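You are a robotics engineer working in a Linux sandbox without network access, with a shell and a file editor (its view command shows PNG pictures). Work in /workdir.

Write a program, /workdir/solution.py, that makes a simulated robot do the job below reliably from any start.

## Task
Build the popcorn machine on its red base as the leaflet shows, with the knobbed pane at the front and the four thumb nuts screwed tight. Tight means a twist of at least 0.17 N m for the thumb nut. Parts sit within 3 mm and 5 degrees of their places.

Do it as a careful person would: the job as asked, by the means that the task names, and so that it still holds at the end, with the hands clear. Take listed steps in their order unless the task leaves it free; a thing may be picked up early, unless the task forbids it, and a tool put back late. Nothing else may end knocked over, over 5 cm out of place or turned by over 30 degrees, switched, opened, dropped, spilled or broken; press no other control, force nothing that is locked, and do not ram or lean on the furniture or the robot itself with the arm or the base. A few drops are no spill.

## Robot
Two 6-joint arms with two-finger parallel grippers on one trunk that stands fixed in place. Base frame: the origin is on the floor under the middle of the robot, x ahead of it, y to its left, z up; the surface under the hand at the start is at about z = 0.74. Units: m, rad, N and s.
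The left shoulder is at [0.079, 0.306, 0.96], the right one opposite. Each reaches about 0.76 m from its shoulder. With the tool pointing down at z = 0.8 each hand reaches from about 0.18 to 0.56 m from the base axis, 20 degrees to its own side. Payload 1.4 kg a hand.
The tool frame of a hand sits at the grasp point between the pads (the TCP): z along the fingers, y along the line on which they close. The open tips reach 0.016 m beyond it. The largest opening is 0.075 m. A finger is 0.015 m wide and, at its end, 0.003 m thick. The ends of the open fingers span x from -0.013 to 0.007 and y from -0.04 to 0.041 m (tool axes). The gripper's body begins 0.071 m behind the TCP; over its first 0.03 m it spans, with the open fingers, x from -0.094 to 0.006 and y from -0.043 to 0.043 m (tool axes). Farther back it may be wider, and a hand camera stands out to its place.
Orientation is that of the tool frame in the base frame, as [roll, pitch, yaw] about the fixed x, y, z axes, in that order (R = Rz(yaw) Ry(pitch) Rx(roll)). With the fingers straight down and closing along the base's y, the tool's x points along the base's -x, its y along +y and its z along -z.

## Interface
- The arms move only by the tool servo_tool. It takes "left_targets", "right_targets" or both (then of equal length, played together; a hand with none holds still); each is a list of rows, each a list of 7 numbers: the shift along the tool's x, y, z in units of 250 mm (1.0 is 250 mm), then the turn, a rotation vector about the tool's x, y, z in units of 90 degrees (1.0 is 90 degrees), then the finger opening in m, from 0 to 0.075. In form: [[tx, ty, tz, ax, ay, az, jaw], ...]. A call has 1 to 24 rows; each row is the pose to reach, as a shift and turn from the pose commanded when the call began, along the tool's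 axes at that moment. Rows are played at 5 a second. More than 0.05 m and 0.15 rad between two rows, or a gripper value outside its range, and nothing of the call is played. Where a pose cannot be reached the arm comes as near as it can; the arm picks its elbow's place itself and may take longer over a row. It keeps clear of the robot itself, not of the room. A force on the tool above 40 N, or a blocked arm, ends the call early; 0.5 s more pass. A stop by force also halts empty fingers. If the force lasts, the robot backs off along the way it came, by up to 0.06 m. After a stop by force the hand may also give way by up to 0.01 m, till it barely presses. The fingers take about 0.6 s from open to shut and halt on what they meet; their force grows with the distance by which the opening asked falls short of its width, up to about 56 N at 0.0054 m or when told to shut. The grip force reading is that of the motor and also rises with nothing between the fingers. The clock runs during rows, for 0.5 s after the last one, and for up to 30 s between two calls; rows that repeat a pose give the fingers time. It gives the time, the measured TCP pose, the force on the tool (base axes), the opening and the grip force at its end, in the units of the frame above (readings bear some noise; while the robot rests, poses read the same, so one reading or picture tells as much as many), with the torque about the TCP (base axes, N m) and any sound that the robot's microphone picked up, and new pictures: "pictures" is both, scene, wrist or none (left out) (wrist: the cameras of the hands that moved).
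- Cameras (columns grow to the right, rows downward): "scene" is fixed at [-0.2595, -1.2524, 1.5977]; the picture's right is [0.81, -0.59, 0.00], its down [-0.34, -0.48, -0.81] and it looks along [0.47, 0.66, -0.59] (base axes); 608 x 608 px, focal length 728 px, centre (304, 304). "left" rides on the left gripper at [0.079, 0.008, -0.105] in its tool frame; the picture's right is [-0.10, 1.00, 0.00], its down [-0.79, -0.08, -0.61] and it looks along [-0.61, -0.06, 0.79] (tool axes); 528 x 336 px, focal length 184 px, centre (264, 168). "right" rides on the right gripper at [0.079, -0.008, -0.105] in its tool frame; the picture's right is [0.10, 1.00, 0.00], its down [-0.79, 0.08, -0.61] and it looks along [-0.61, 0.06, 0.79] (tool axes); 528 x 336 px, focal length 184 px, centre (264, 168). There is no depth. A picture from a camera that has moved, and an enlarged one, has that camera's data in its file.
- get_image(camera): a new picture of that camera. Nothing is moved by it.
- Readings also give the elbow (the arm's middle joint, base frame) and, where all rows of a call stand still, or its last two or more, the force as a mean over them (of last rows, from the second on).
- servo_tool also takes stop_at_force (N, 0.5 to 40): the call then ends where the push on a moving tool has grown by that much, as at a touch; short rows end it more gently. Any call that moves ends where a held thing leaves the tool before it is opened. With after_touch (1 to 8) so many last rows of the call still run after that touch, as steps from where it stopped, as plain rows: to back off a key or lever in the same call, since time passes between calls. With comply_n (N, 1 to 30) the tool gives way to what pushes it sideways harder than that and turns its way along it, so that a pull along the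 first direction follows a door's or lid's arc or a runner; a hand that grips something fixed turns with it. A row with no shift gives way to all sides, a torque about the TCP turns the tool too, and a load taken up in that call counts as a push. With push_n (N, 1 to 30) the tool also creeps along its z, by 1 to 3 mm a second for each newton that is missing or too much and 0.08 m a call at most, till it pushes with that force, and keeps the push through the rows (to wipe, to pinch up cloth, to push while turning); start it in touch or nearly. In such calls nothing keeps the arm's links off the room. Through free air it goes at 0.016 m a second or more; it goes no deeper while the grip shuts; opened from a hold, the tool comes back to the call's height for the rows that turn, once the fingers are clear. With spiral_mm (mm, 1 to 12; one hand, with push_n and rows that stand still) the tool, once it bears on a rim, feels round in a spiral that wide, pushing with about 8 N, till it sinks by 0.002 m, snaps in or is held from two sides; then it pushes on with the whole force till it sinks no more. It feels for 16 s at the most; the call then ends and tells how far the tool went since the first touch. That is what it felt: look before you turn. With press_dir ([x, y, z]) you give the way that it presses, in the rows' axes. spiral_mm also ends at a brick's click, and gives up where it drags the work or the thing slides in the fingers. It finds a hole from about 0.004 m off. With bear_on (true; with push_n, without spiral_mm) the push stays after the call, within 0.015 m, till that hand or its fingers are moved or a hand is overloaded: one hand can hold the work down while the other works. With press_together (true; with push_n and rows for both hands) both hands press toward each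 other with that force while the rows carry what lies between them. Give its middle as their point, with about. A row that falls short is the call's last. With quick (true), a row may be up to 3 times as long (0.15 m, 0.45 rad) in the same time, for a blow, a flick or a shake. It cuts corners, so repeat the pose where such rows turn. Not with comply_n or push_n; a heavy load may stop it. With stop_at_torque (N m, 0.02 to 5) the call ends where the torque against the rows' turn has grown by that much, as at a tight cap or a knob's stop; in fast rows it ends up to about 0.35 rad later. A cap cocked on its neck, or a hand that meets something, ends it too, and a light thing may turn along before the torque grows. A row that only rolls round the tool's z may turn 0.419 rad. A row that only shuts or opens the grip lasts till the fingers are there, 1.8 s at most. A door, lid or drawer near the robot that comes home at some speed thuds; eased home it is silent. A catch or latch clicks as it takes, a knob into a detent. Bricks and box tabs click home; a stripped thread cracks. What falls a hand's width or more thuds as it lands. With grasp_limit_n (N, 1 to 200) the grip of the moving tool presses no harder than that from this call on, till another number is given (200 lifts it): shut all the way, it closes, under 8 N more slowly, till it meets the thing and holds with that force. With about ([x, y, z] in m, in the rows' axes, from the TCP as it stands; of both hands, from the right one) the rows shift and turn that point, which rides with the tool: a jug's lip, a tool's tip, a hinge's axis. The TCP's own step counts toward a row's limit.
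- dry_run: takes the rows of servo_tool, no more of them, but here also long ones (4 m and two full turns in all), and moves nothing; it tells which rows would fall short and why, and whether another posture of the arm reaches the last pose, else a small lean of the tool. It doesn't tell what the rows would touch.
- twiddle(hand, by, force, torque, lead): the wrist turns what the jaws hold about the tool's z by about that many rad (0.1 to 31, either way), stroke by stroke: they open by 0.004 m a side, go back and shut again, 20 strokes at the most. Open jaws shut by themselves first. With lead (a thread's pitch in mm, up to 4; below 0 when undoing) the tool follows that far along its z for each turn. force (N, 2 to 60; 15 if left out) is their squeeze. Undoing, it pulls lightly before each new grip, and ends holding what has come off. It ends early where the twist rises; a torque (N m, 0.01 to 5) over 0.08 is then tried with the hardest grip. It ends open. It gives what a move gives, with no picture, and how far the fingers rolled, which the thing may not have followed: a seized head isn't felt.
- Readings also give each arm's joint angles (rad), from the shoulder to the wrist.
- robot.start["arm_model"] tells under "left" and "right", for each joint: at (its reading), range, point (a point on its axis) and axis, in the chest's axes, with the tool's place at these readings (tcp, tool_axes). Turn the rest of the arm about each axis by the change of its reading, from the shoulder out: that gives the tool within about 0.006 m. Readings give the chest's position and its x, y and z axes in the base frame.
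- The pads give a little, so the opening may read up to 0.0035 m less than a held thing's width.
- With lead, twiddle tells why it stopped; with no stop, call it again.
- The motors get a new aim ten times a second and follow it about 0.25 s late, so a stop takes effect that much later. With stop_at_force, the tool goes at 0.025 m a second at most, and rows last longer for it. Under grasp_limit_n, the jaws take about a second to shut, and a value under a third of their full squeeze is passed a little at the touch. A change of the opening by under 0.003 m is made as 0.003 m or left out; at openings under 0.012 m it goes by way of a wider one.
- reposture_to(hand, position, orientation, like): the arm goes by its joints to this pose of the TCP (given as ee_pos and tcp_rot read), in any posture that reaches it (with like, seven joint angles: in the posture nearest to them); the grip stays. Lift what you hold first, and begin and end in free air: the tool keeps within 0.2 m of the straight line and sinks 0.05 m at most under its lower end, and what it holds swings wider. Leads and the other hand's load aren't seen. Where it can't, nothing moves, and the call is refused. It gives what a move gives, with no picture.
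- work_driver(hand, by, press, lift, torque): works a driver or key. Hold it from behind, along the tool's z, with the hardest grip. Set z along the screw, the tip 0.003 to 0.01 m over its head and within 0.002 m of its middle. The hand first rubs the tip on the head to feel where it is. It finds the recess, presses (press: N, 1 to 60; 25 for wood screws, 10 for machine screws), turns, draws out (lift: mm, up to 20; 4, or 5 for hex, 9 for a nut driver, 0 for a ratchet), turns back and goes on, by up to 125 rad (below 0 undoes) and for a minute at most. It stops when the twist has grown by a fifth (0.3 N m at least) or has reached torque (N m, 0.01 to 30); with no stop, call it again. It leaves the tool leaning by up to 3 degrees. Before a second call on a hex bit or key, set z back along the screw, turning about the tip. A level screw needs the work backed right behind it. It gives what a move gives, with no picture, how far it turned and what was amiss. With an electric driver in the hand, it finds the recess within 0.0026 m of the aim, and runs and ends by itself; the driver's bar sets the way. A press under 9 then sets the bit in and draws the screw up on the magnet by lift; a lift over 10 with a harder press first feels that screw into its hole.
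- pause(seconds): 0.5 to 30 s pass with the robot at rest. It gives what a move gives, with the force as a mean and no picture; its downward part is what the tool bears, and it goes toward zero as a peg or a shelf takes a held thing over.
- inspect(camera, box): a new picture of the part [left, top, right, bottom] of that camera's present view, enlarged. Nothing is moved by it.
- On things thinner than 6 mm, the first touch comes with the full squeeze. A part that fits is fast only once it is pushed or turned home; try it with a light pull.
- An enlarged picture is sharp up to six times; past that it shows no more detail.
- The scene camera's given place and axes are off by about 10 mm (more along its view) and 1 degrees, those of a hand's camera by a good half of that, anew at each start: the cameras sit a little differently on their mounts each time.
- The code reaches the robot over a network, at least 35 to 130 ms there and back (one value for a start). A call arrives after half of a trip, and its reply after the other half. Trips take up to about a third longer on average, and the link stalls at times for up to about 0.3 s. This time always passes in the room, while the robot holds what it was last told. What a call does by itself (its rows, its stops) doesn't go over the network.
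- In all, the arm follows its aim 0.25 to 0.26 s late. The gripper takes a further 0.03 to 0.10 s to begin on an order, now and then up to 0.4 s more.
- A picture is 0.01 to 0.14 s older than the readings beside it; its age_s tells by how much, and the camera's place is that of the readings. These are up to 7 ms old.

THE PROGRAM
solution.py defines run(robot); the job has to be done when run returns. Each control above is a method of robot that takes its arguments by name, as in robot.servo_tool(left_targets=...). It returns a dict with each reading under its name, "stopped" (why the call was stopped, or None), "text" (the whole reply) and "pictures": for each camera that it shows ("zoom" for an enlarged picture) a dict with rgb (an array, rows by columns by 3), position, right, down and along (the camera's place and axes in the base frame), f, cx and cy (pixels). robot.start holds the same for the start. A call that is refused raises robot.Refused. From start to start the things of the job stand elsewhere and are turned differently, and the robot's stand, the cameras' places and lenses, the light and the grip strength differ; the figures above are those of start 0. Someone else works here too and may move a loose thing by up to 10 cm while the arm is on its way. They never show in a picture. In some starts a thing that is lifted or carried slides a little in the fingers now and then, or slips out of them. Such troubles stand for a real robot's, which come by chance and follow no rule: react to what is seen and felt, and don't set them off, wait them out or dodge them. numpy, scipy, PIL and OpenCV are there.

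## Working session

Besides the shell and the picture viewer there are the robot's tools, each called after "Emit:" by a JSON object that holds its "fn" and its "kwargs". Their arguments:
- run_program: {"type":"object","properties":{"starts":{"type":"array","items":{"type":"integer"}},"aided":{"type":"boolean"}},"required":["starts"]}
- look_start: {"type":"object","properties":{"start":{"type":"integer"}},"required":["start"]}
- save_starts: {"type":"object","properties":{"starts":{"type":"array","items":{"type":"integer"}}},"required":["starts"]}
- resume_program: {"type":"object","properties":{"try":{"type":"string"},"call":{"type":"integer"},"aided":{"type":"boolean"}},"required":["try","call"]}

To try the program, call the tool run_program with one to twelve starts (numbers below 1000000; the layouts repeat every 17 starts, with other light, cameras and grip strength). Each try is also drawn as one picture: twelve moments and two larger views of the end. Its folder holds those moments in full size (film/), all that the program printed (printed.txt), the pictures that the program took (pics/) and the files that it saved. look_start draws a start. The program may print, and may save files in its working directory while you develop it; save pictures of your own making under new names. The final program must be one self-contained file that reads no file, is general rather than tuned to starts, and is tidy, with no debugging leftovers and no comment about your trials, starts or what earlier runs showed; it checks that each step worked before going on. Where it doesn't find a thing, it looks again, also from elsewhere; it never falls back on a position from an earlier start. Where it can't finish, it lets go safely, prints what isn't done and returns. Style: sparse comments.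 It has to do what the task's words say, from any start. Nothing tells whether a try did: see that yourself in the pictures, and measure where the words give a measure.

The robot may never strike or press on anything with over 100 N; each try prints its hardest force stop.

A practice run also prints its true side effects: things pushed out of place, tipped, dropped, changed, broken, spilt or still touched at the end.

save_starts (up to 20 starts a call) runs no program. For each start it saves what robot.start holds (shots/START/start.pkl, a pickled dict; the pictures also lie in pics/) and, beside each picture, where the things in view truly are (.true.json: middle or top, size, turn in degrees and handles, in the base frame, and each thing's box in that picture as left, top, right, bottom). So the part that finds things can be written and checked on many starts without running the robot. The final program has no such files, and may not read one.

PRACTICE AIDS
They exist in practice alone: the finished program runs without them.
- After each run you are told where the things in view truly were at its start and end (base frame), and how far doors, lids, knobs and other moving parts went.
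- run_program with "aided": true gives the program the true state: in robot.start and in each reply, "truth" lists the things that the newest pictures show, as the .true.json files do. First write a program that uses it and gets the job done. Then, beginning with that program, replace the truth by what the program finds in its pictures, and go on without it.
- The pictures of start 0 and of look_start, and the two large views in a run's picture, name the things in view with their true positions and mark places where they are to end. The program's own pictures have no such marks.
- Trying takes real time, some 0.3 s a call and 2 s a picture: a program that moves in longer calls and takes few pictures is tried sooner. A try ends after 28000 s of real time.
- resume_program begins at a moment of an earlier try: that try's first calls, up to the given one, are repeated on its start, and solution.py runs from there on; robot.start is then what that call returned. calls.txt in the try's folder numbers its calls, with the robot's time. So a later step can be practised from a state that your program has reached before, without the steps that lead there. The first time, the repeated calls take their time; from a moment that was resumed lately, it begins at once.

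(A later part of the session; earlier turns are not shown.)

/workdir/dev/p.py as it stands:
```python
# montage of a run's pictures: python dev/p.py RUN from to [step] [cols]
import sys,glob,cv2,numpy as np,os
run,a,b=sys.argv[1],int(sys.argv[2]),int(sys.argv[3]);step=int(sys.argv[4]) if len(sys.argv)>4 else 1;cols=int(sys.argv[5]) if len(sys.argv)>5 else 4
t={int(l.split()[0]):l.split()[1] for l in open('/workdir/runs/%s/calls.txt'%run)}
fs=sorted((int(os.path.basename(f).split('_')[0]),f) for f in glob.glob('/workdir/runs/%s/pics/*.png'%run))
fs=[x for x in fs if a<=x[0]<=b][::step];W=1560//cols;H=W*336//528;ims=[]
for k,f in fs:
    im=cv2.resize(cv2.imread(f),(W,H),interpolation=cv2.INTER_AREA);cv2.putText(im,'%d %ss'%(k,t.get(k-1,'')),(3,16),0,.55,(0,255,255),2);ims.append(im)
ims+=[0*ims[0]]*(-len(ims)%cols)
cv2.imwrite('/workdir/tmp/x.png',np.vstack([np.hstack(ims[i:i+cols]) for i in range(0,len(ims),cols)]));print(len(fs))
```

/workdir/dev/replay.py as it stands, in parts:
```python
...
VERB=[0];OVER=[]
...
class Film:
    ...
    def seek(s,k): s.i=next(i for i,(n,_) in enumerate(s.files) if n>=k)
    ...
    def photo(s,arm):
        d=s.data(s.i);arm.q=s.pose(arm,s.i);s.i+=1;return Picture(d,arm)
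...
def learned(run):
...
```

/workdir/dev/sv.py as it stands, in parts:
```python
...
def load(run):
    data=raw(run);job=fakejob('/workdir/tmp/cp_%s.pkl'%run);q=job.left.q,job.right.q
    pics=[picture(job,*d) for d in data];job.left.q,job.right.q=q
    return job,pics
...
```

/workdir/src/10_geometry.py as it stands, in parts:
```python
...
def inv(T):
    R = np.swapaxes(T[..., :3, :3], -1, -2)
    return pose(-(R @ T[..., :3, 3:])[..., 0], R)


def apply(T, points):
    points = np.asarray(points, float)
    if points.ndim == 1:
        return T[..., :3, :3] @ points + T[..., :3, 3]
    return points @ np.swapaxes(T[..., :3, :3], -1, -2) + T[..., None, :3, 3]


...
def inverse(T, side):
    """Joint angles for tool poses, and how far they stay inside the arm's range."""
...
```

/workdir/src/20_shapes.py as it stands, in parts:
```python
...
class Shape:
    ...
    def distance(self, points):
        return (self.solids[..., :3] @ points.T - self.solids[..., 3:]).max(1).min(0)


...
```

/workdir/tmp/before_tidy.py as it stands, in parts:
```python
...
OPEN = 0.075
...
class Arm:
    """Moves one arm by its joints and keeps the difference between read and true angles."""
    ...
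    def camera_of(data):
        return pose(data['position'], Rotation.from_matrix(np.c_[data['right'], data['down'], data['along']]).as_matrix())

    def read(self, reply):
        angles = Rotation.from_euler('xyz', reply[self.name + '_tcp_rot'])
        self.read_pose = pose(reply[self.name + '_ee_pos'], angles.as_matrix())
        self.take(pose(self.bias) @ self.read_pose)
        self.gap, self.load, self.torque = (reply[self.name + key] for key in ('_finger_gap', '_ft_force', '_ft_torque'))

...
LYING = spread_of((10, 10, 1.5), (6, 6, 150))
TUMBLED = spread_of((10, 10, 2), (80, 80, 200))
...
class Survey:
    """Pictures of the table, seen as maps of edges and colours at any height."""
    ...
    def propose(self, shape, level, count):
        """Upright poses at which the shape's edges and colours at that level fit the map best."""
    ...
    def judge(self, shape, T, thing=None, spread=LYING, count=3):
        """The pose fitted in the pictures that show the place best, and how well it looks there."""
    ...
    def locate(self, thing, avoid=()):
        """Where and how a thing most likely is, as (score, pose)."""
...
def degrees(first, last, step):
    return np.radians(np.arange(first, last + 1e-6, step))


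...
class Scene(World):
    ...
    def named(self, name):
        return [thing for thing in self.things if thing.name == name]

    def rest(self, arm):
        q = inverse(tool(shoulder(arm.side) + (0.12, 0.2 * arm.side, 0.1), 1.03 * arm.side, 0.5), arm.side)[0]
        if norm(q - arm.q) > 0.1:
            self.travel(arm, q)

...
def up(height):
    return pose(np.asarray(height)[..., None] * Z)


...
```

```bash
cd /workdir && cat > dev/t86.py <<'E'
exec(open('/workdir/dev/replay.py').read())
job,film=learned('037_start111');VERB[0]=1;R,L=job.right,job.left
t=job.named('pan')[0];t.carrier,t.local,t.fitted=job.base,up(-.004),True
th=job.named('heater')[0];R.gap=L.gap=R.jaw=L.jaw=OPEN
def pics(a,b):
    out=[];film.seek(a)
    while film.i<len(film.files) and film.files[film.i][0]<=b:
        C=Arm.camera_of(json.load(open(film.files[film.i][1])))
        arm=max((R,L),key=lambda a:min(inverse(C@inv(a.given_mount),a.side)[1],.05)-abs(C[1,3]-.3*a.side)*.05)
        out.append(film.photo(arm))
    job.rest(R);job.rest(L)
    return out
if __name__=='__main__' and len(sys.argv)>1:
  for b in(279,335,390):
    P=pics(270,b);P=[p for k,p in enumerate(P) if k not in(1,3)];print(b,len(P),''.join(p.arm.name[0] for p in P));S=Survey(job,P)
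    s,T=S.locate(th);print(' located',round(s,2),T[:3,3]*1000)
    for T in S.propose(th.shape,.022,6): print('   ',T[:3,3]*1000,[(round(s,2),U[:3,3]*1000,np.degrees(np.arccos(U[2,2])).round()) for sp in(LYING,TUMBLED) for s,U in[S.judge(th.shape,T,th,sp)]],min(o.distance(apply(T,[(0,0,.008)]))[0] for o in job.things if o is not th).round(3))
E
OMP_NUM_THREADS=1 python dev/t86.py 1; python dev/p.py 037_start111 388 402 1 4
```

```text
279 2 rr
locate heater [(np.float64(0.27), array([ 59.8, -23.4,  -2. ]))]
 located 0.27 [ 337.7 -426.3  738.7]
    [ 340.  -425.   738.4] [(np.float64(0.27), array([ 337.7, -426.3,  738.7]), np.float64(0.0)), (np.float64(0.33), array([ 336.2, -424.4,  738.7]), np.float64(6.0))] 0.049
    [ 345.  -410.   738.4] [(np.float64(0.19), array([ 344.7, -407.1,  738.3]), np.float64(0.0)), (np.float64(0.25), array([ 335.7, -423.3,  739.2]), np.float64(6.0))] 0.036
    [ 315.  -350.   738.4] [(np.float64(0.17), array([ 306. , -350.6,  738.8]), np.float64(0.0)), (np.float64(0.17), array([ 303.6, -350.5,  739.8]), np.float64(1.0))] 0.006
    [780.  -67.5 738.4] [(np.float64(0.1), array([777.5, -68.5, 738.2]), np.float64(0.0)), (np.float64(0.11), array([777.8, -68.4, 738.1]), np.float64(1.0))] 0.115
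    [ 287.5 -147.5  738.4] [(np.float64(0.18), array([ 287.7, -146.2,  738.4]), np.float64(0.0)), (np.float64(0.18), array([ 290.9, -150.8,  738.1]), np.float64(1.0))] -0.001
    [810.  -17.5 738.4] [(np.float64(0.0), array([804.3, -19.1, 737.8]), np.float64(0.0)), (np.float64(0.0), array([805.6, -19. , 737.6]), np.float64(0.0))] 0.172
335 24 rrrrrrrrrrrrrrllllllllrr
locate heater [(np.float64(0.1), array([192.4, 836.8,  -2.4]))]
 located 0.1 [470.3 433.9 738.3]
    [ 305.  -350.   738.4] [(np.float64(0.39), array([ 302.6, -350.4,  739.4]), np.float64(0.0)), (np.float64(0.43), array([ 302.2, -351.5,  739.8]), np.float64(3.0))] 0.001
    [467.5 435.  738.4] [(np.float64(0.1), array([470.3, 433.9, 738.3]), np.float64(0.0)), (np.float64(0.1), array([470.3, 433.5, 738.3]), np.float64(1.0))] 0.211
    [ 292.5 -162.5  738.4] [(np.float64(0.0), array([ 290.5, -168.1,  738.4]), np.float64(0.0)), (np.float64(0.0), array([ 290.6, -167.6,  738.8]), np.float64(3.0))] -0.009
    [470.  520.  738.4] [(np.float64(0.07), array([471.8, 514.6, 738.3]), np.float64(0.0)), (np.float64(0.08), array([471.4, 514.6, 738.3]), np.float64(1.0))] 0.296
    [472.5 472.5 738.4] [(np.float64(0.07), array([471.1, 475.4, 738.3]), np.float64(0.0)), (np.float64(0.06), array([471.2, 469.2, 738.1]), np.float64(3.0))] 0.249
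    [467.5 490.  738.4] [(np.float64(0.06), array([469.7, 494.5, 738.6]), np.float64(0.0)), (np.float64(0.06), array([471. , 493.7, 738.6]), np.float64(0.0))] 0.266
390 46 rrrrrrrrrrrrrrllllllllrrrrrrrrrrrrllllllllrrrr
locate heater [(np.float64(0.1), array([187.8, 840.3,  -2.5]))]
 located 0.1 [465.7 437.4 738.2]
    [ 305.  -350.   738.4] [(np.float64(0.35), array([ 305.6, -350.7,  738.8]), np.float64(0.0)), (np.float64(0.4), array([ 307. , -348.3,  740.4]), np.float64(4.0))] 0.001
    [ 292.5 -162.5  738.4] [(np.float64(0.07), array([ 293.9, -164. ,  738.7]), np.float64(0.0)), (np.float64(0.0), array([ 292.5, -164.8,  738.5]), np.float64(4.0))] -0.009
    [467.5 440.  738.4] [(np.float64(0.1), array([465.7, 437.4, 738.2]), np.float64(0.0)), (np.float64(0.1), array([470.5, 440.6, 738.5]), np.float64(4.0))] 0.216
    [470.  520.  738.4] [(np.float64(0.09), array([471.8, 514.6, 738.3]), np.float64(0.0)), (np.float64(0.09), array([471.4, 514.6, 738.3]), np.float64(1.0))] 0.296
    [470.  470.  738.4] [(np.float64(0.09), array([474.2, 470.6, 738.3]), np.float64(0.0)), (np.float64(0.09), array([472.9, 471.1, 738.4]), np.float64(3.0))] 0.246
    [470.  487.5 738.4] [(np.float64(0.08), array([473.5, 486.6, 738.4]), np.float64(0.0)), (np.float64(0.08), array([473.3, 486.9, 738.4]), np.float64(1.0))] 0.264
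2
```

View /workdir/tmp/x.png

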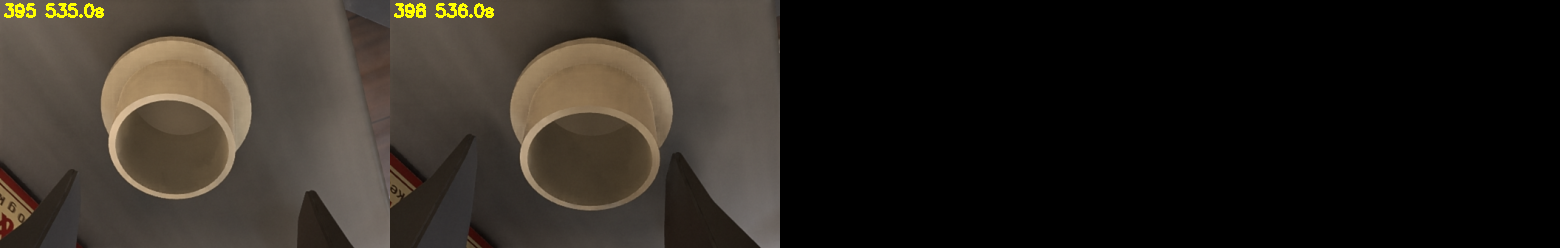

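```bash
cd /workdir; ls; cat /tmp/bash_jobs.1000/54f6c86de3b5/rc 2>/dev/null; tail -20 /tmp/bash_jobs.1000/54f6c86de3b5/stdout; tail -5 /tmp/bash_jobs.1000/54f6c86de3b5/stderr; ps aux | grep python | head; du -sh /workdir; nproc; free -g; cmp solution.py tmp/final_037.py; wc -l solution.py src/*.py
```

```text
__pycache__
build.sh
dev
final.py
pics
runs
shots
solution.py
src
src_bak12
src_bak13
src_bak14
start0
tmp
100 3 880 the knobbed pane is not where it was
101 0 834 the narrow pane is not where it was
agent     8682  0.0  0.0   4320  2636 ?        S    22:25   0:00 grep python
3.1G	/workdir
2
               total        used        free      shared  buff/cache   available
Mem:               3           1           2           0           0           2
Swap:              0           0           0
  2417 solution.py
   181 src/10_geometry.py
   258 src/20_shapes.py
   186 src/30_vision.py
   185 src/40_arm.py
   138 src/50_world.py
    52 src/60_survey.py
   104 src/62_search.py
   100 src/64_kinds.py
   187 src/70_scene.py
   206 src/74_handling.py
   302 src/76_moving.py
   210 src/78_assembly.py
   114 src/79_screwing.py
   230 src/80_job.py
  4870 total
```

```bash
cd /workdir; cat dev/var.sh dev/variants.py dev/t84.py dev/t85.py dev/t86.py; cat dev/replay.py
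```

```text
cd /workdir; for v in "$@"; do OMP_NUM_THREADS=1 python dev/t84.py $v 100 101 102 103 > tmp/a.txt 2>&1 & OMP_NUM_THREADS=1 python dev/t84.py $v 104 105 106 107 108 109 110 > tmp/b.txt 2>&1; wait; cat tmp/a.txt tmp/b.txt | tail -12; done; python dev/t85.py "$@"
GOAL=('level @ mate.local, WOBBLE',"level @ (mate.goal if mate.name == 'post' else mate.local), WOBBLE")
v=sys.argv[1]
if v=='goal': patch(GOAL)
if v=='goal7': patch(GOAL);WOBBLE['post']=spread_of(.3,7)
# replays the pane sights of run 037: python dev/t84.py VARIANT start...
exec(open('/workdir/dev/replay.py').read())
import textwrap
END={100:(.420,-.370,-147),101:(.332,-.427,-75),102:(.421,-.351,-143),103:(.400,-.150,160),104:(.398,-.320,-137),105:(.399,-.309,-135),106:(.386,-.234,-120),107:(.418,-.191,-119),108:(.384,-.391,-151),109:(.411,-.430,-61),110:(.383,-.395,-149)}
def patch(*subs):
    s=open('/workdir/src/78_assembly.py').read();i=s.index('    def sight');s=textwrap.dedent(s[i:s.index('    def hover',i)])
    for a,b in subs: assert a in s,a;s=s.replace(a,b)
    exec(s,globals());Job.sight=sight
exec(open('/workdir/dev/variants.py').read())
VERB[0]=int(os.environ.get('V',0))
SL=[('narrow pane',upright((.08,0,0),PI/2)),('narrow pane',upright((-.08,0,0),PI/2)),('wide pane',upright((0,.065,0))),('knobbed pane',upright((0,-.065,0)))]
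rows=[]
for st in map(int,sys.argv[2:]):
    job,film=learned('037_start%d'%st);R,L=job.right,job.left;x,y,yaw=END[st]
    job.base.put(upright((x,y,job.table+.05),np.radians(yaw)))
    job.things=[t for t in job.things if t.name not in('roof','cup','nut')]
    for n,z in (('pan',-4),('heater',-.8),('pot',20.5),('stirrer',24.6),('lid',64.5)):
        t=job.named(n)[0];t.carrier,t.local,t.fitted=job.base,up(z*MM),True
    for t,at in zip(job.named('post'),SOCKETS): t.carrier,t.fitted=job.base,True;t.local=t.goal=pose(np.r_[at,-27]*MM)
    P=[np.array(json.load(open(f))['position']) for _,f in film.files];same=lambda i,j:norm(P[i]-P[j])<.003
    sights=[i for i in range(len(P)-3) if same(i,i+1) and same(i+2,i+3) and not same(i+1,i+2) and film.files[i+3][0]-film.files[i][0]==3 and film.files[i][0]>300]
    sights=[i for i in sights if i-2 not in sights or i-4 in sights]
    def slot(i):
        T=inv(job.base.pose())@R.pose(film.pose(R,i))
        for s,(n,G) in enumerate(SL):
            U=inv(G)@T
            if abs(U[1,1])>.985 and abs(U[1,3])<.016 and .19<U[2,3]<.33 and abs(U[0,3])<.095: return s,U
        return None,None
    held=[(i,*slot(i)) for i in sights];first=next(k for k,h in enumerate(held) if h[1] is not None and h[2][2,3]>.235)
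    R.gap=.03;L.gap=.03;film.i=held[first-1][0];job.look(R,job.base,4*NUDGED);now=None;pane=None
    for i,s,U in held[first:]:
        if s is None: continue
        if s!=now:
            if U[2,3]<.21: continue
            if pane is not None: pane.carrier,pane.local,pane.fitted=job.base,SL[now][1],True
            cand=[t for t in job.named(SL[s][0]) if not t.fitted]
            if not cand: break
            pane=cand[0];now=s;goal=SL[s][1];last=-99
            job.mates=[m for m in job.named('post') if m.distance(apply(job.base.pose()@goal,pane.shape.hull)).min()<.011]
        R.q=film.pose(R,i);L.q=film.pose(L,i+2);R.gap=.0008
        if film.files[i][0]-last>45:
            G=pane.kind.grips;k=min((norm(diff(G,up(-.13-h)@U)*(1,1,.7,.1,.1,.1),axis=1).min(),norm(diff(G,up(-.13-h)@U)*(1,1,.7,.1,.1,.1),axis=1).argmin()) for h in(.055,.04,.025))[1]
            pane.grip,pane.carrier,pane.local,R.held=G[k],R,inv(G[k]),pane
        last=film.files[i][0];half=pane.shape.hull[:,0].max();ends=apply(inv(goal)@job.where(),np.array([half*X,-half*X]));low=ends[:,2].argmin()
        tilt=abs(ends[0,2]-ends[1,2]);lodged=ends[low,2]<.128 and tilt<.017;at=0*X if tilt<.004 else half*X*(1-2*low)*(-1 if lodged else 1)
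        film.i=i;log('--',last)
        try: job.sight(pane,at)
        except Lost as e: print(st,s,last,e);continue
        ends=apply(job.where(),np.array([half*X,-half*X]));rel=np.array([apply(inv(goal),e-job.lean(e)) for e in ends])*1000
        leans=np.array([job.lean(apply(m.goal,.16*Z))@goal[:3,:3] for m in job.mates])*1000
        lodged=rel[low,2]<127 and tilt<.017
        rows.append((st,s,last,lodged,rel[low,1],abs(rel[low,0])-half*1000,*abs(leans[:,:2]).max(0),np.degrees(np.arccos(-pane.grip[2,2]))))
        log('   ',st,s,last,'lodged' if lodged else '',rel[low],rel[1-low],leans[:,:2].ravel())
        del OVER[:-300]
pickle.dump(rows,open('/workdir/tmp/v_%s_%s.pkl'%(sys.argv[1],sys.argv[2]),'wb'))
import pickle,glob,sys,numpy as np
np.set_printoptions(precision=1,suppress=True,linewidth=220)
for v in sys.argv[1:]:
    r=np.array(sum((pickle.load(open(f,'rb')) for f in sorted(glob.glob('/workdir/tmp/v_%s_1*.pkl'%v))),[]),float);l=r[r[:,3]>0];g=l[l[:,0]!=101]
    print(v,len(r),len(l),'lateral rms %.2f'%np.sqrt((g[:,4]**2).mean()),np.percentile(abs(g[:,4]),(50,90,100)),'along',g[:,5].mean().round(2),g[:,5].std().round(2),'leans along',np.percentile(r[:,6],(50,90,100)),'across',np.percentile(r[:,7],(50,90,100)))
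    print('   101:',l[l[:,0]==101][:,4],'tilts',np.unique(r[:,8].round(),return_counts=True))
exec(open('/workdir/dev/replay.py').read())
job,film=learned('037_start111');VERB[0]=1;R,L=job.right,job.left
t=job.named('pan')[0];t.carrier,t.local,t.fitted=job.base,up(-.004),True
th=job.named('heater')[0];R.gap=L.gap=R.jaw=L.jaw=OPEN
def pics(a,b):
    out=[];film.seek(a)
    while film.i<len(film.files) and film.files[film.i][0]<=b:
        C=Arm.camera_of(json.load(open(film.files[film.i][1])))
        arm=max((R,L),key=lambda a:min(inverse(C@inv(a.given_mount),a.side)[1],.05)-abs(C[1,3]-.3*a.side)*.05)
        out.append(film.photo(arm))
    job.rest(R);job.rest(L)
    return out
if __name__=='__main__' and len(sys.argv)>1:
  for b in(279,335,390):
    P=pics(270,b);P=[p for k,p in enumerate(P) if k not in(1,3)];print(b,len(P),''.join(p.arm.name[0] for p in P));S=Survey(job,P)
    s,T=S.locate(th);print(' located',round(s,2),T[:3,3]*1000)
    for T in S.propose(th.shape,.022,6): print('   ',T[:3,3]*1000,[(round(s,2),U[:3,3]*1000,np.degrees(np.arccos(U[2,2])).round()) for sp in(LYING,TUMBLED) for s,U in[S.judge(th.shape,T,th,sp)]],min(o.distance(apply(T,[(0,0,.008)]))[0] for o in job.things if o is not th).round(3))
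# offline replay of a tidy run's pictures
exec(open('/workdir/dev/fake.py').read())
import json,os
np.set_printoptions(precision=1,suppress=True,linewidth=220)
class Spy: n=0
VERB=[0];OVER=[]
def log(*a):
    if VERB[0]: print(*a)
def shot(*a): pass
def seen(views,T,prior,score):
    name=next((n for n,k in KINDS.items() if k.shape is views[0][0]),'frame')+'/'+views[0][1].arm.name[0]
    log('     fit',len(OVER),name,'%.2f'%score,'%.2f'%colour_match(views[0],T),diff(T,prior)*1000);OVER.append((name,views,T,prior,score))
def overlay(ks,cols=2,which=2):
    ims=[]
    for k in ks:
        for v in OVER[k][1]:
            im=draw(v,OVER[k][which])[::-1,::-1,::-1].copy();cv2.putText(im,'%d %s %.2f'%(k,OVER[k][0],OVER[k][4]),(3,16),0,.55,(0,255,255),2);ims.append(im)
    ims+=[0*ims[0]]*(-len(ims)%cols);cv2.imwrite('/workdir/tmp/x.png',np.vstack([np.hstack(ims[i:i+cols]) for i in range(0,len(ims),cols)]))
class Film:
    def __init__(s,run):
        s.files=sorted((int(os.path.basename(f).split('_')[0]),f) for f in glob.glob('/workdir/runs/%s/pics/*_zoom.json'%run));s.i=0
    def seek(s,k): s.i=next(i for i,(n,_) in enumerate(s.files) if n>=k)
    def data(s,i):
        f=s.files[i][1];d=json.load(open(f));d['rgb']=cv2.imread(f[:-4]+'png')[...,::-1].copy();return d
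    def pose(s,arm,i): return inverse(Arm.camera_of(json.load(open(s.files[i][1])))@inv(arm.given_mount),arm.side)[0]
    def photo(s,arm):
        d=s.data(s.i);arm.q=s.pose(arm,s.i);s.i+=1;return Picture(d,arm)
def bind(job,film):
    for a in(job.left,job.right):
        a.photo=lambda box=None,a=a:film.photo(a)
        def grip(jaw,rows=4,a=a,**k): a.jaw=a.gap=jaw
        a.grip=grip
    def travel(arm,q): arm.q=q
    job.travel=travel
def learned(run):
    k=int(run.split('start')[-1]);f='/workdir/tmp/cal_%s.pkl'%run;film=Film(run)
    start=pickle.load(open('/workdir/shots/%d/start.pkl'%k,'rb'));job=Job(types.SimpleNamespace(start=start,Refused=KeyError))
    if os.path.exists(f):
        arms,things,rest=pickle.load(open(f,'rb'));vars(job).update(rest)
        for a,d in zip((job.left,job.right),arms): vars(a).update(d)
        for n,T,sh in things:
            if sh is None: job.add(n,T)
            else: S=Shape();vars(S).update(sh);job.things.append(Thing(n,S,T))
        job.base=job.named('base')[0];bind(job,film)
    else:
        bind(job,film);job.learn()
        pickle.dump(([{k:getattr(a,k) for k in('offset','mount','give','shift','grey')} for a in(job.left,job.right)],[(t.name,t.local,None if t.kind else vars(t.shape)) for t in job.things],dict(table=job.table,table_edge=job.table_edge)),open(f,'wb'))
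    return job,film
```

```bash
cd /workdir; cat src/62_search.py src/60_survey.py src/80_job.py
```

```text
# ---------------------------------------------------------------- finding things on the table

CELL = 0.0025
AREA = np.array([(0.16, -0.84), (0.86, 0.54)])
LYING = spread_of((10, 10, 1.5), (6, 6, 150))
TUMBLED = spread_of((10, 10, 2), (80, 80, 200))
ROUGH = spread_of((20, 20, 15), (40, 40, 150))


def table_grey(pictures, table):
    points = grid(np.arange(0.3, 0.7, 0.01), np.arange(-0.6, 0.4, 0.01), [table]).T
    colours = np.concatenate([p.sample(p.project(points)[None])[0][p.shows(points, hand_screen(p))] for p in pictures])
    return np.median(colours[np.ptp(colours, axis=1) < 0.35 * colours.max(1)], 0)


class Survey:
    """Pictures of the table, seen as maps of edges and colours at any height."""

    def __init__(self, world, pictures):
        self.world, self.pictures, self.maps = world, pictures, {}
        for picture in pictures:
            picture.place()
        self.cells = np.stack(np.meshgrid(*(np.arange(*span, CELL) for span in AREA.T), indexing='ij'), -1)

    def map(self, level):
        if level not in self.maps:
            points = np.dstack([self.cells, np.full(self.cells.shape[:2], self.world.table + level)])
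            total, weights = np.zeros((*points.shape[:2], 2 + len(COLOURS))), 1e-6
            for picture in self.pictures:
                coarse = points[::4, ::4]
                seen = picture.shows(coarse.reshape(-1, 3), hand_screen(picture)).reshape(coarse.shape[:2])
                seen = cv2.resize(cv2.erode(np.uint8(seen), np.ones((2, 2))), points.shape[1::-1], interpolation=cv2.INTER_NEAREST)
                pixels = picture.project(points)
                weight = np.float32(seen / norm(points - picture.T[:3, 3], axis=-1) ** 4)[..., None]
                total = total + weight * np.dstack([edge_field(picture.sample(pixels), 1), colour_scores(picture, pixels)])
                weights = weights + weight
            self.maps[level] = np.float32(total / weights)
        return self.maps[level]

    def propose(self, shape, level, count):
        """Upright poses at which the shape's edges and colours at that level fit the map best."""
        lines = shape.lines[(abs(shape.lines[..., 2] - level) < 0.0035).all(1)]
        lengths = norm(lines[:, 1] - lines[:, 0], axis=1)
        index = np.repeat(np.arange(len(lines)), 1 + (lengths / CELL).astype(int))
        share = (np.arange(len(index)) - np.searchsorted(index, index) + 0.5) / np.bincount(index)[index]
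        points = lines[index, 0] + share[:, None] * (lines[index, 1] - lines[index, 0])
        spots = shape.spots[abs(shape.spots[:, 2] - level) < 0.022]
        radius = norm(np.r_[points, spots[:, :3]][:, :2], axis=1).max()
        half, layers = int(radius / CELL) + 2, self.map(level)
        best, best_yaw = np.full(layers.shape[:2], -1.0), np.zeros(layers.shape[:2])
        for yaw in np.arange(0, shape.period + 1e-6, min(0.2, 0.009 / radius)):
            R, kernel = turn(2, yaw), np.zeros((2 * half + 1, 2 * half + 1, layers.shape[2]), np.float32)
            along = unit(lines[index, 1] - lines[index, 0]) @ R.T
            i, j = (np.round((points @ R.T)[:, :2] / CELL).astype(int) + half).T
            np.add.at(kernel[..., :2], (i, j), doubled(along * (1, -1, 0)) * 2 / len(points))
            i, j = (np.round((spots[:, :3] @ R.T)[:, :2] / CELL).astype(int) + half).T
            np.add.at(kernel, (i, j, 2 + spots[:, 3].astype(int)), 1 / len(spots))
            response = sum(cv2.filter2D(layers[..., k], -1, kernel[..., k], borderType=cv2.BORDER_CONSTANT)
                           for k in range(layers.shape[2]) if kernel[..., k].any())
            best_yaw[response > best] = yaw
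            best = np.maximum(best, response)
        return [upright((*self.cells[i, j], self.world.table), best_yaw[i, j]) for j, i in peaks_of(best, count, 9)]

    def judge(self, shape, T, thing=None, spread=LYING, count=3):
        """The pose fitted in the pictures that show the place best, and how well it looks there."""
        points, ranked = apply(T, shape.hull[::max(1, len(shape.hull) // 40)]), []
        for picture in self.pictures:
            if picture.shows(points).mean() > 0.4:
                screens = hand_screen(picture) + self.world.screens(picture.arm, thing)
                ranked.append((picture.shows(points, screens).mean() ** 2 / norm(picture.T[:3, 3] - T[:3, 3]), picture, screens))
        results = []
        for worth, picture, screens in sorted(ranked, key=lambda item: -item[0])[:count]:
            view = (shape, picture, screens)
            fitted, score = fit([view], T, spread, 50 if spread is ROUGH else 12)[:2]
            results.append((score * colour_match(view, fitted), worth, fitted))
        if not results:
            return 0.0, T
        score = np.average([r[0] for r in results], weights=[r[1] + 1e-6 for r in results])
        return score, max(results, key=lambda r: r[0] * r[1])[2]

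    def find(self, kind, spread=LYING, thing=None, fall=None, hints=(), avoid=()):
        """The likeliest place where a thing of this kind stands, or lies after a fall, as (score, pose)."""
        found, rest = [], pose(kind.floor * Z) if fall is None else fall
        outline = Shape(2 * PI if abs(rest[2, 2]) < 0.9 else kind.shape.period).add(kind.shape, rest)
        long = fall is not None and kind.level > 0.1
        turns = 1 if outline.period < 2 * PI else 2 if long or fall is None else 6
        for T in [*hints, *self.propose(outline, kind.level if fall is None else outline.hull[:, 2].max() - 0.003, 30)]:
            middle = apply(T, [(0, 0, 0.008 + 0.02 * long)])
            if len(found) < 5 * turns and all(other.distance(middle)[0] > 0.004 for other in (*self.world.things, *avoid) if other is not thing):
                found += [self.judge(kind.shape, T @ upright((0, 0, 0), 2 * PI * k / turns) @ rest, thing, spread) for k in range(turns)]
        return max(found, key=lambda r: r[0], default=(0.0, np.eye(4)))

    def locate(self, thing, avoid=()):
        """Where and how a thing most likely is, as (score, pose)."""
        found = [self.find(thing.kind, thing=thing, avoid=avoid)]
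        hints = upright((*found[0][1][:2, 3], self.world.table), np.array([0, PI / 6])) if thing.kind.level < 0.1 else ()
        found += [self.find(thing.kind, TUMBLED, thing, fall, hints, avoid) for fall in thing.kind.falls]
        log('locate', thing.name, [(round(score, 2), diff(T, thing.pose())[:3] * 1000) for score, T in found])
        # A nut that is upside down shows all the edges of an upright one, and more.
        score, T = max(found, key=lambda r: r[0] * (1.2 if r[1][2, 2] < -0.9 else 1))
        if thing.name == 'post' and T[2, 2] < 0.5:
            stud, ends = stud_shape(z=15.4, h=17), (T, T @ about(thing.kind.level / 2 * Z, PI * X))
            T = max(ends, key=lambda end: self.judge(stud, end @ pose(thing.kind.level * Z), thing, spread_of(1.5, 10))[0])
        return score, T
# ---------------------------------------------------------------- calibration

def whitener(covariance):
    return np.linalg.inv(np.linalg.cholesky(covariance))


def find_mount(pictures):
    """The camera's place on the hand, from pictures of the shut and the open fingers."""
    for picture in pictures:
        picture.T = picture.arm.given_mount
    views = [(finger_edges(picture.jaw), picture, ()) for picture in pictures]
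    T, score = fit(views, np.eye(4), spread_of(7, 12), 70)[:2]
    return inv(T) @ pictures[0].T, score


def solve_arms(arms, mounts, sightings, base, table):
    """Joint errors and camera mounts that make all sightings of the base agree; gives its pose and the misfits."""
    terms = []
    for picture, T, information in sightings:
        J = jacobian(picture.q, picture.arm.side)
        J[:, :3] += np.cross(J[:, 3:], T[:3, 3] - picture.tool[:3, 3])
        covariance = 1.5 * np.linalg.inv(information + np.eye(6) * 1e4) + J.T @ J * 0.001 ** 2 + np.eye(6) * 0.0001 ** 2
        terms.append((inv(picture.T) @ T, whitener(covariance)))
    seen, weights = map(np.array, zip(*terms))
    q = np.array([picture.q for picture, _, _ in sightings])
    owner = np.array([arms.index(picture.arm) for picture, _, _ in sightings])
    level = upright((*base[:2, 3], table + BASE_TOP), yaw_of(base))

    def misfits(x):
        out = np.zeros((len(q), 6))
        for k, (arm, own) in enumerate(zip(arms, x[6:].reshape(len(arms), -1))):
            arm.offset, arm.mount, arm.give = own[:6], nudge(arm.given_mount, own[6:12]), GIVE + own[12:18]
            arm.shift = own[18:] + (forward(arm.first, arm.side) - forward(arm.first + arm.offset, arm.side))[:3, 3]
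            mine = owner == k
            if mine.any():
                out[mine] = diff(arm.pose(q[mine]) @ arm.mount @ seen[mine], nudge(level, x[:6]))
        return (weights @ out[..., None])[..., 0]

    def residuals(x):
        out = misfits(x)
        out = [(out / np.sqrt(1 + (out ** 2).sum(1, keepdims=True) / 40)).ravel(), x / spread]
        for arm in arms:
            if arm in mounts:
                out.append(diff(inv(arm.mount @ inv(mounts[arm])), np.eye(4)) / ([0.0006, 0.0003, 0.0008] + [0.005, 0.004, 0.006]))
        return np.concatenate(out)

    each = np.r_[12, 10, 10, 45, 30, 45, [6] * 3, [10] * 3, 500 * GIVE + 0.01, 5, 5, 3] * MM
    spread = np.r_[0.1, 0.1, 0.002, 3e-4, 3e-4, 0.5, np.tile(each, len(arms))]
    x = least_squares(residuals, np.zeros(len(spread)), x_scale=spread, max_nfev=30).x
    return nudge(level, x[:6]), norm(misfits(x), axis=1)




# ---------------------------------------------------------------- the job

ATTEMPTS = 12
SETBACKS = (Trouble, ValueError, IndexError)


def clear_enough(thing, score):
    """Whether a score from the search means that the thing is there; small parts score low."""
    return score > {'nut': 0.15, 'stirrer': 0.18, 'heater': 0.2}.get(thing.name, 0.25)


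class Job(Screwing):
    """Goes through the leaflet, checking each step and recovering from setbacks."""

    def seat(self, goal, depth):
        """Fit the held part at its goal, which lies this far below where it first meets its seat."""
        thing, rim = self.right.held, up(depth) @ goal
        self.approach(rim, depth)
        for attempt in range(4):
            if thing.name == 'post':
                started = self.tuck(rim, attempt)
            elif thing.kind.passable:
                started = self.slot(rim, attempt)
            else:
                aside = 0.0025 * (attempt > 0) * turn(2, 2.1 * attempt + 5 * self.doubt) @ X
                over = up(-0.004) @ self.hover(pose(aside + 0.004 * Z) @ rim)
                started = not self.mates or self.settle(over, 0.003)
            if started and self.sink(pose(self.lean(goal[:3, 3]) * (thing.name != 'roof')) @ goal, 1 if thing.kind.level > 0.06 else 4):
                return
            self.bear(between(self.where(), up(0.008) @ rim, 4 + int(depth / 0.01)))
        raise Trouble('the %s did not go in' % thing.name)

    def misfit(self, thing, goal):
        """How far a part on the base is from its goal; under 1 will do."""
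        middle = thing.shape.hull[:, 2].max() / 2 * Z
        shift = (apply(thing.local, middle) - apply(goal, middle) - self.lean(apply(goal, middle))) @ goal[:3, :3]
        askew = wrap(yaw_of(inv(goal) @ thing.local), thing.shape.period) if thing.shape.period and thing.name != 'stirrer' else 0
        play = (7, 4.5) if thing.kind.passable else {'lid': 2.7, 'nut': 7}.get(thing.name, 4.5)
        return max(norm(shift[:2] / play) / MM, shift[2] / (0.003 if self.mates or thing.name == 'post' else 0.002), -shift[2] / 0.005,
                   norm(thing.local[:2, 2]) / (0.02 if thing.name == 'pan' else 0.09), abs(askew) / (0.2 if thing.name == 'post' else 0.07))

    def sits(self, thing, goal):
        """Whether a part has come to rest at its goal; before saying no, both cameras look again from new places."""
        for again in (False, True):
            for arm in (self.right, self.left) * again:
                self.rest(self.left)
                self.view(arm, thing, thing.points()[::6], 0.2)
            try:
                self.sight(thing)
            except Lost:
                if again:
                    raise
                continue
            log('PLACED', thing.name, diff(thing.local, goal) * 1000, round(self.misfit(thing, goal), 2))
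            if self.misfit(thing, goal) < 1:
                return True
        return False

    def install(self, thing, goal, depth):
        if thing.name == 'nut':
            if thing.carrier is not self.base or not thing.turns or norm(diff(thing.local, goal)[:2]) > 0.008:
                self.fetch(thing, turned(up(0.005) @ goal, 0), depth, self.stroke_costs(goal))
                self.start_nut(goal, depth)
            self.tighten(thing, goal)
        elif thing.carrier is not self.base or self.misfit(thing, goal) > 1:
            goal = self.fetch(thing, turned(goal, thing.shape.period), depth)
            self.seat(goal, depth)
            self.let_go(self.right, self.base)
        if thing.turns < RUN_DOWN and not self.sits(thing, goal):
            raise Trouble('the %s does not sit right' % thing.name)
        thing.fitted, thing.goal = True, goal
        thing.local = pose((thing.local - goal)[:3, 3] * (1, 1, 0) * (thing.name in ('roof', 'nut'))) @ goal
        self.rest(self.left)

    def back_off(self):
        for arm in sorted((self.left, self.right), key=lambda arm: bool(arm.held)):
            arm.sag = arm.sag * bool(arm.held)
            for _ in range(6 if arm.held else 2):
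                if self.clearance(arm, arm.q, arm.gap, load=arm.held and (arm.held, arm.held.local))[0] > 0.012:
                    break
                arm.line(up(0.03) @ arm.pose() if arm.held else arm.pose() @ up(-0.03))

    def nearest_first(self, place):
        return sorted((self.left, self.right), key=lambda arm: norm(place - shoulder(arm.side)))

    def confirm(self, thing, T):
        """Take a close look at a loose thing that may be at T, and see how it lies; False if it is not there."""
        before = thing.carrier, thing.local
        thing.put(T)
        for arm in self.nearest_first(T[:3, 3]):
            try:
                self.view(arm, thing, thing.points()[::6], 0.16)
            except Trouble:
                continue
            picture = arm.close_up(thing.points(0.025))
            shot('posture_%d' % Spy.n, picture)
            score, seen_at = Survey(self, [picture]).locate(thing)
            if clear_enough(thing, score) and thing.distance(apply(seen_at, thing.shape.hull)).min() < 0.005:
                thing.put(seen_at)
                return True
            self.rest(arm)
            break
        thing.carrier, thing.local = before
        return False

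    def search(self, thing):
        """Look for a thing where it was, then round about there, then all over the table."""
        place, pictures, wrong = thing.pose()[:3, 3], [], []
        if thing.carrier is None:
            place = np.r_[place[:2], self.table]
        arms = self.nearest_first(place)
        for arm in arms:
            self.rest(arm)
            arm.jaw = arm.jaw if arm.held else OPEN
        for arm in arms:
            try:
                self.view(arm, thing, around(place + 0.05 * Z, 0.03), 0.28)
            except Trouble:
                continue
            pictures.append(arm.close_up(around(place, 0.13)))
            shot('lost_%d' % Spy.n, pictures[-1])
            shown = self.look(arm, thing, 2 * NUDGED)
            self.rest(arm)
            if shown and thing.name in TUMBLERS and thing.carrier is None:
                self.confirm(thing, thing.pose())
            if shown:
                return
        for shift in (None, 0, 0.15):
            for arm in arms * (shift is not None):
                pictures += self.sweep(arm, shift)
                self.rest(arm)
            for _ in range(2):
                score, T = Survey(self, pictures).locate(thing, wrong)
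                if clear_enough(thing, score) and T[2, 2] > 0.9 and thing.name not in TUMBLERS:
                    return thing.put(T)
                if score < 0.07 or not thing.kind.falls:
                    break
                if self.confirm(thing, T):
                    return
                wrong.append(Thing('wrong place', thing.shape, T))
        raise Trouble('the %s was not found again' % thing.name)

    def refind(self, thing):
        if isinstance(thing.carrier, Arm):
            self.travel(thing.carrier, thing.carrier.joints(up(0.02) @ thing.carrier.pose())[0])
            return
        if thing.dropped:
            below = upright((*thing.pose()[:2, 3], self.table + thing.kind.floor), yaw_of(thing.pose()))
            thing.local, thing.dropped = thing.home if norm((below - thing.home)[:2, 3]) < 0.02 else below, False
        self.search(thing)

    def persist(self, action, *arguments):
        """Carry a step through, getting clear and looking again whenever it fails."""
        lost = None
        for attempt in range(ATTEMPTS):
            self.doubt = min(0.2 * attempt, 0.8)
            try:
                if attempt:
                    self.back_off()
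                if lost:
                    self.refind(lost)
                    lost = None
                return action(*arguments)
            except (*SETBACKS, self.right.robot.Refused) as trouble:
                log('TROUBLE', trouble, where_from(self))
                print('Setback:', trouble)
                lost, last = getattr(trouble, 'thing', lost), trouble
        raise Trouble(last)

    def steps(self):
        """The leaflet's steps: part, its place on the base (mm), its turn, and how deep it goes in (mm)."""
        for name, z, depth in (('pan', -4, 58.5), ('heater', -0.8, 55), ('pot', 20.5, 34), ('stirrer', 24.6, 30), ('lid', 64.5, 4)):
            if min(self.take_costs(arm, self.named(name)[0]).min() for arm in (self.left, self.right)) == np.inf:
                self.persist(self.bring_base)
            yield name, (0, 0, z), 0, depth
        self.persist(self.bring_base)
        self.persist(self.keep_in_reach, self.named('roof')[0], up(0.13), 0.017)
        sockets = sorted(SOCKETS, key=lambda at: -norm(apply(self.base.pose(), np.r_[at, 0] * MM) - shoulder(-1)))
        yield from (('post', (*at, -27), 0, 27) for at in sockets)
        yield from (('narrow pane', (way * sockets[0][0], 0, 0), PI / 2, 130) for way in (1, -1))
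        yield from (('wide pane', (0, 65, 0), 0, 130), ('knobbed pane', (0, -65, 0), 0, 130), ('roof', (0, 0, 130), 0, 17))
        yield from (('nut', (*at, 138), 0, 9) for at in sockets)
        yield from (('cup', (0, 36, 119.7), 0, 18.3), ('sign', (0, -10, 143), 0, 15))

    def step(self, name, at, yaw, depth):
        thing = min((thing for thing in self.named(name) if not thing.fitted),
                    key=lambda thing: (name == 'nut' and min(self.take_costs(self.right, thing).min(), self.take_costs(self.left, thing).min() + 1),
                                       thing.pose()[0, 3]))
        goal = upright(np.array(at) * MM, yaw)
        self.mates = [mate for mate in self.things if mate.fitted and mate.name in WOBBLE
                      and mate.distance(apply(self.base.pose() @ goal, thing.shape.hull)).min() < 0.011]
        if name == 'nut':
            self.mates = [*self.named('roof'), Thing('stud', stud_shape(), goal, self.base)]
        self.persist(self.install, thing, goal, depth * MM)

    def put_back(self, arm):
        """Set a held thing down where it was taken, or failing that on whatever is below it."""
        if arm.held and self.doubt < 0.3:
            self.rest(self.other(arm))
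            self.set_down(arm, arm.held.home)
        elif arm.held:
            arm.line(up(self.table - arm.held.points()[:, 2].min()) @ arm.pose(), 0.005, stop_at_force=8)
            self.let_go(arm)

    def withdraw(self):
        """Put down whatever is still held and take both hands away."""
        for action in (self.put_back, self.rest):
            for arm in (self.left, self.right):
                try:
                    self.persist(action, arm)
                except Trouble as trouble:
                    print('While withdrawing:', trouble)


def run(robot):
    job = Job(robot)
    try:
        job.learn()
        for step in job.steps():
            job.step(*step)
    except (*SETBACKS, robot.Refused) as trouble:
        print('Stopped:', trouble)
    job.withdraw()
    left = [thing.name for thing in job.things if thing.kind and not thing.fitted and thing.name != 'base']
    if left or not job.named('nut'):
        print('Not done:', ', '.join(left) or 'everything')
    else:
        print('The popcorn machine is built.')
```

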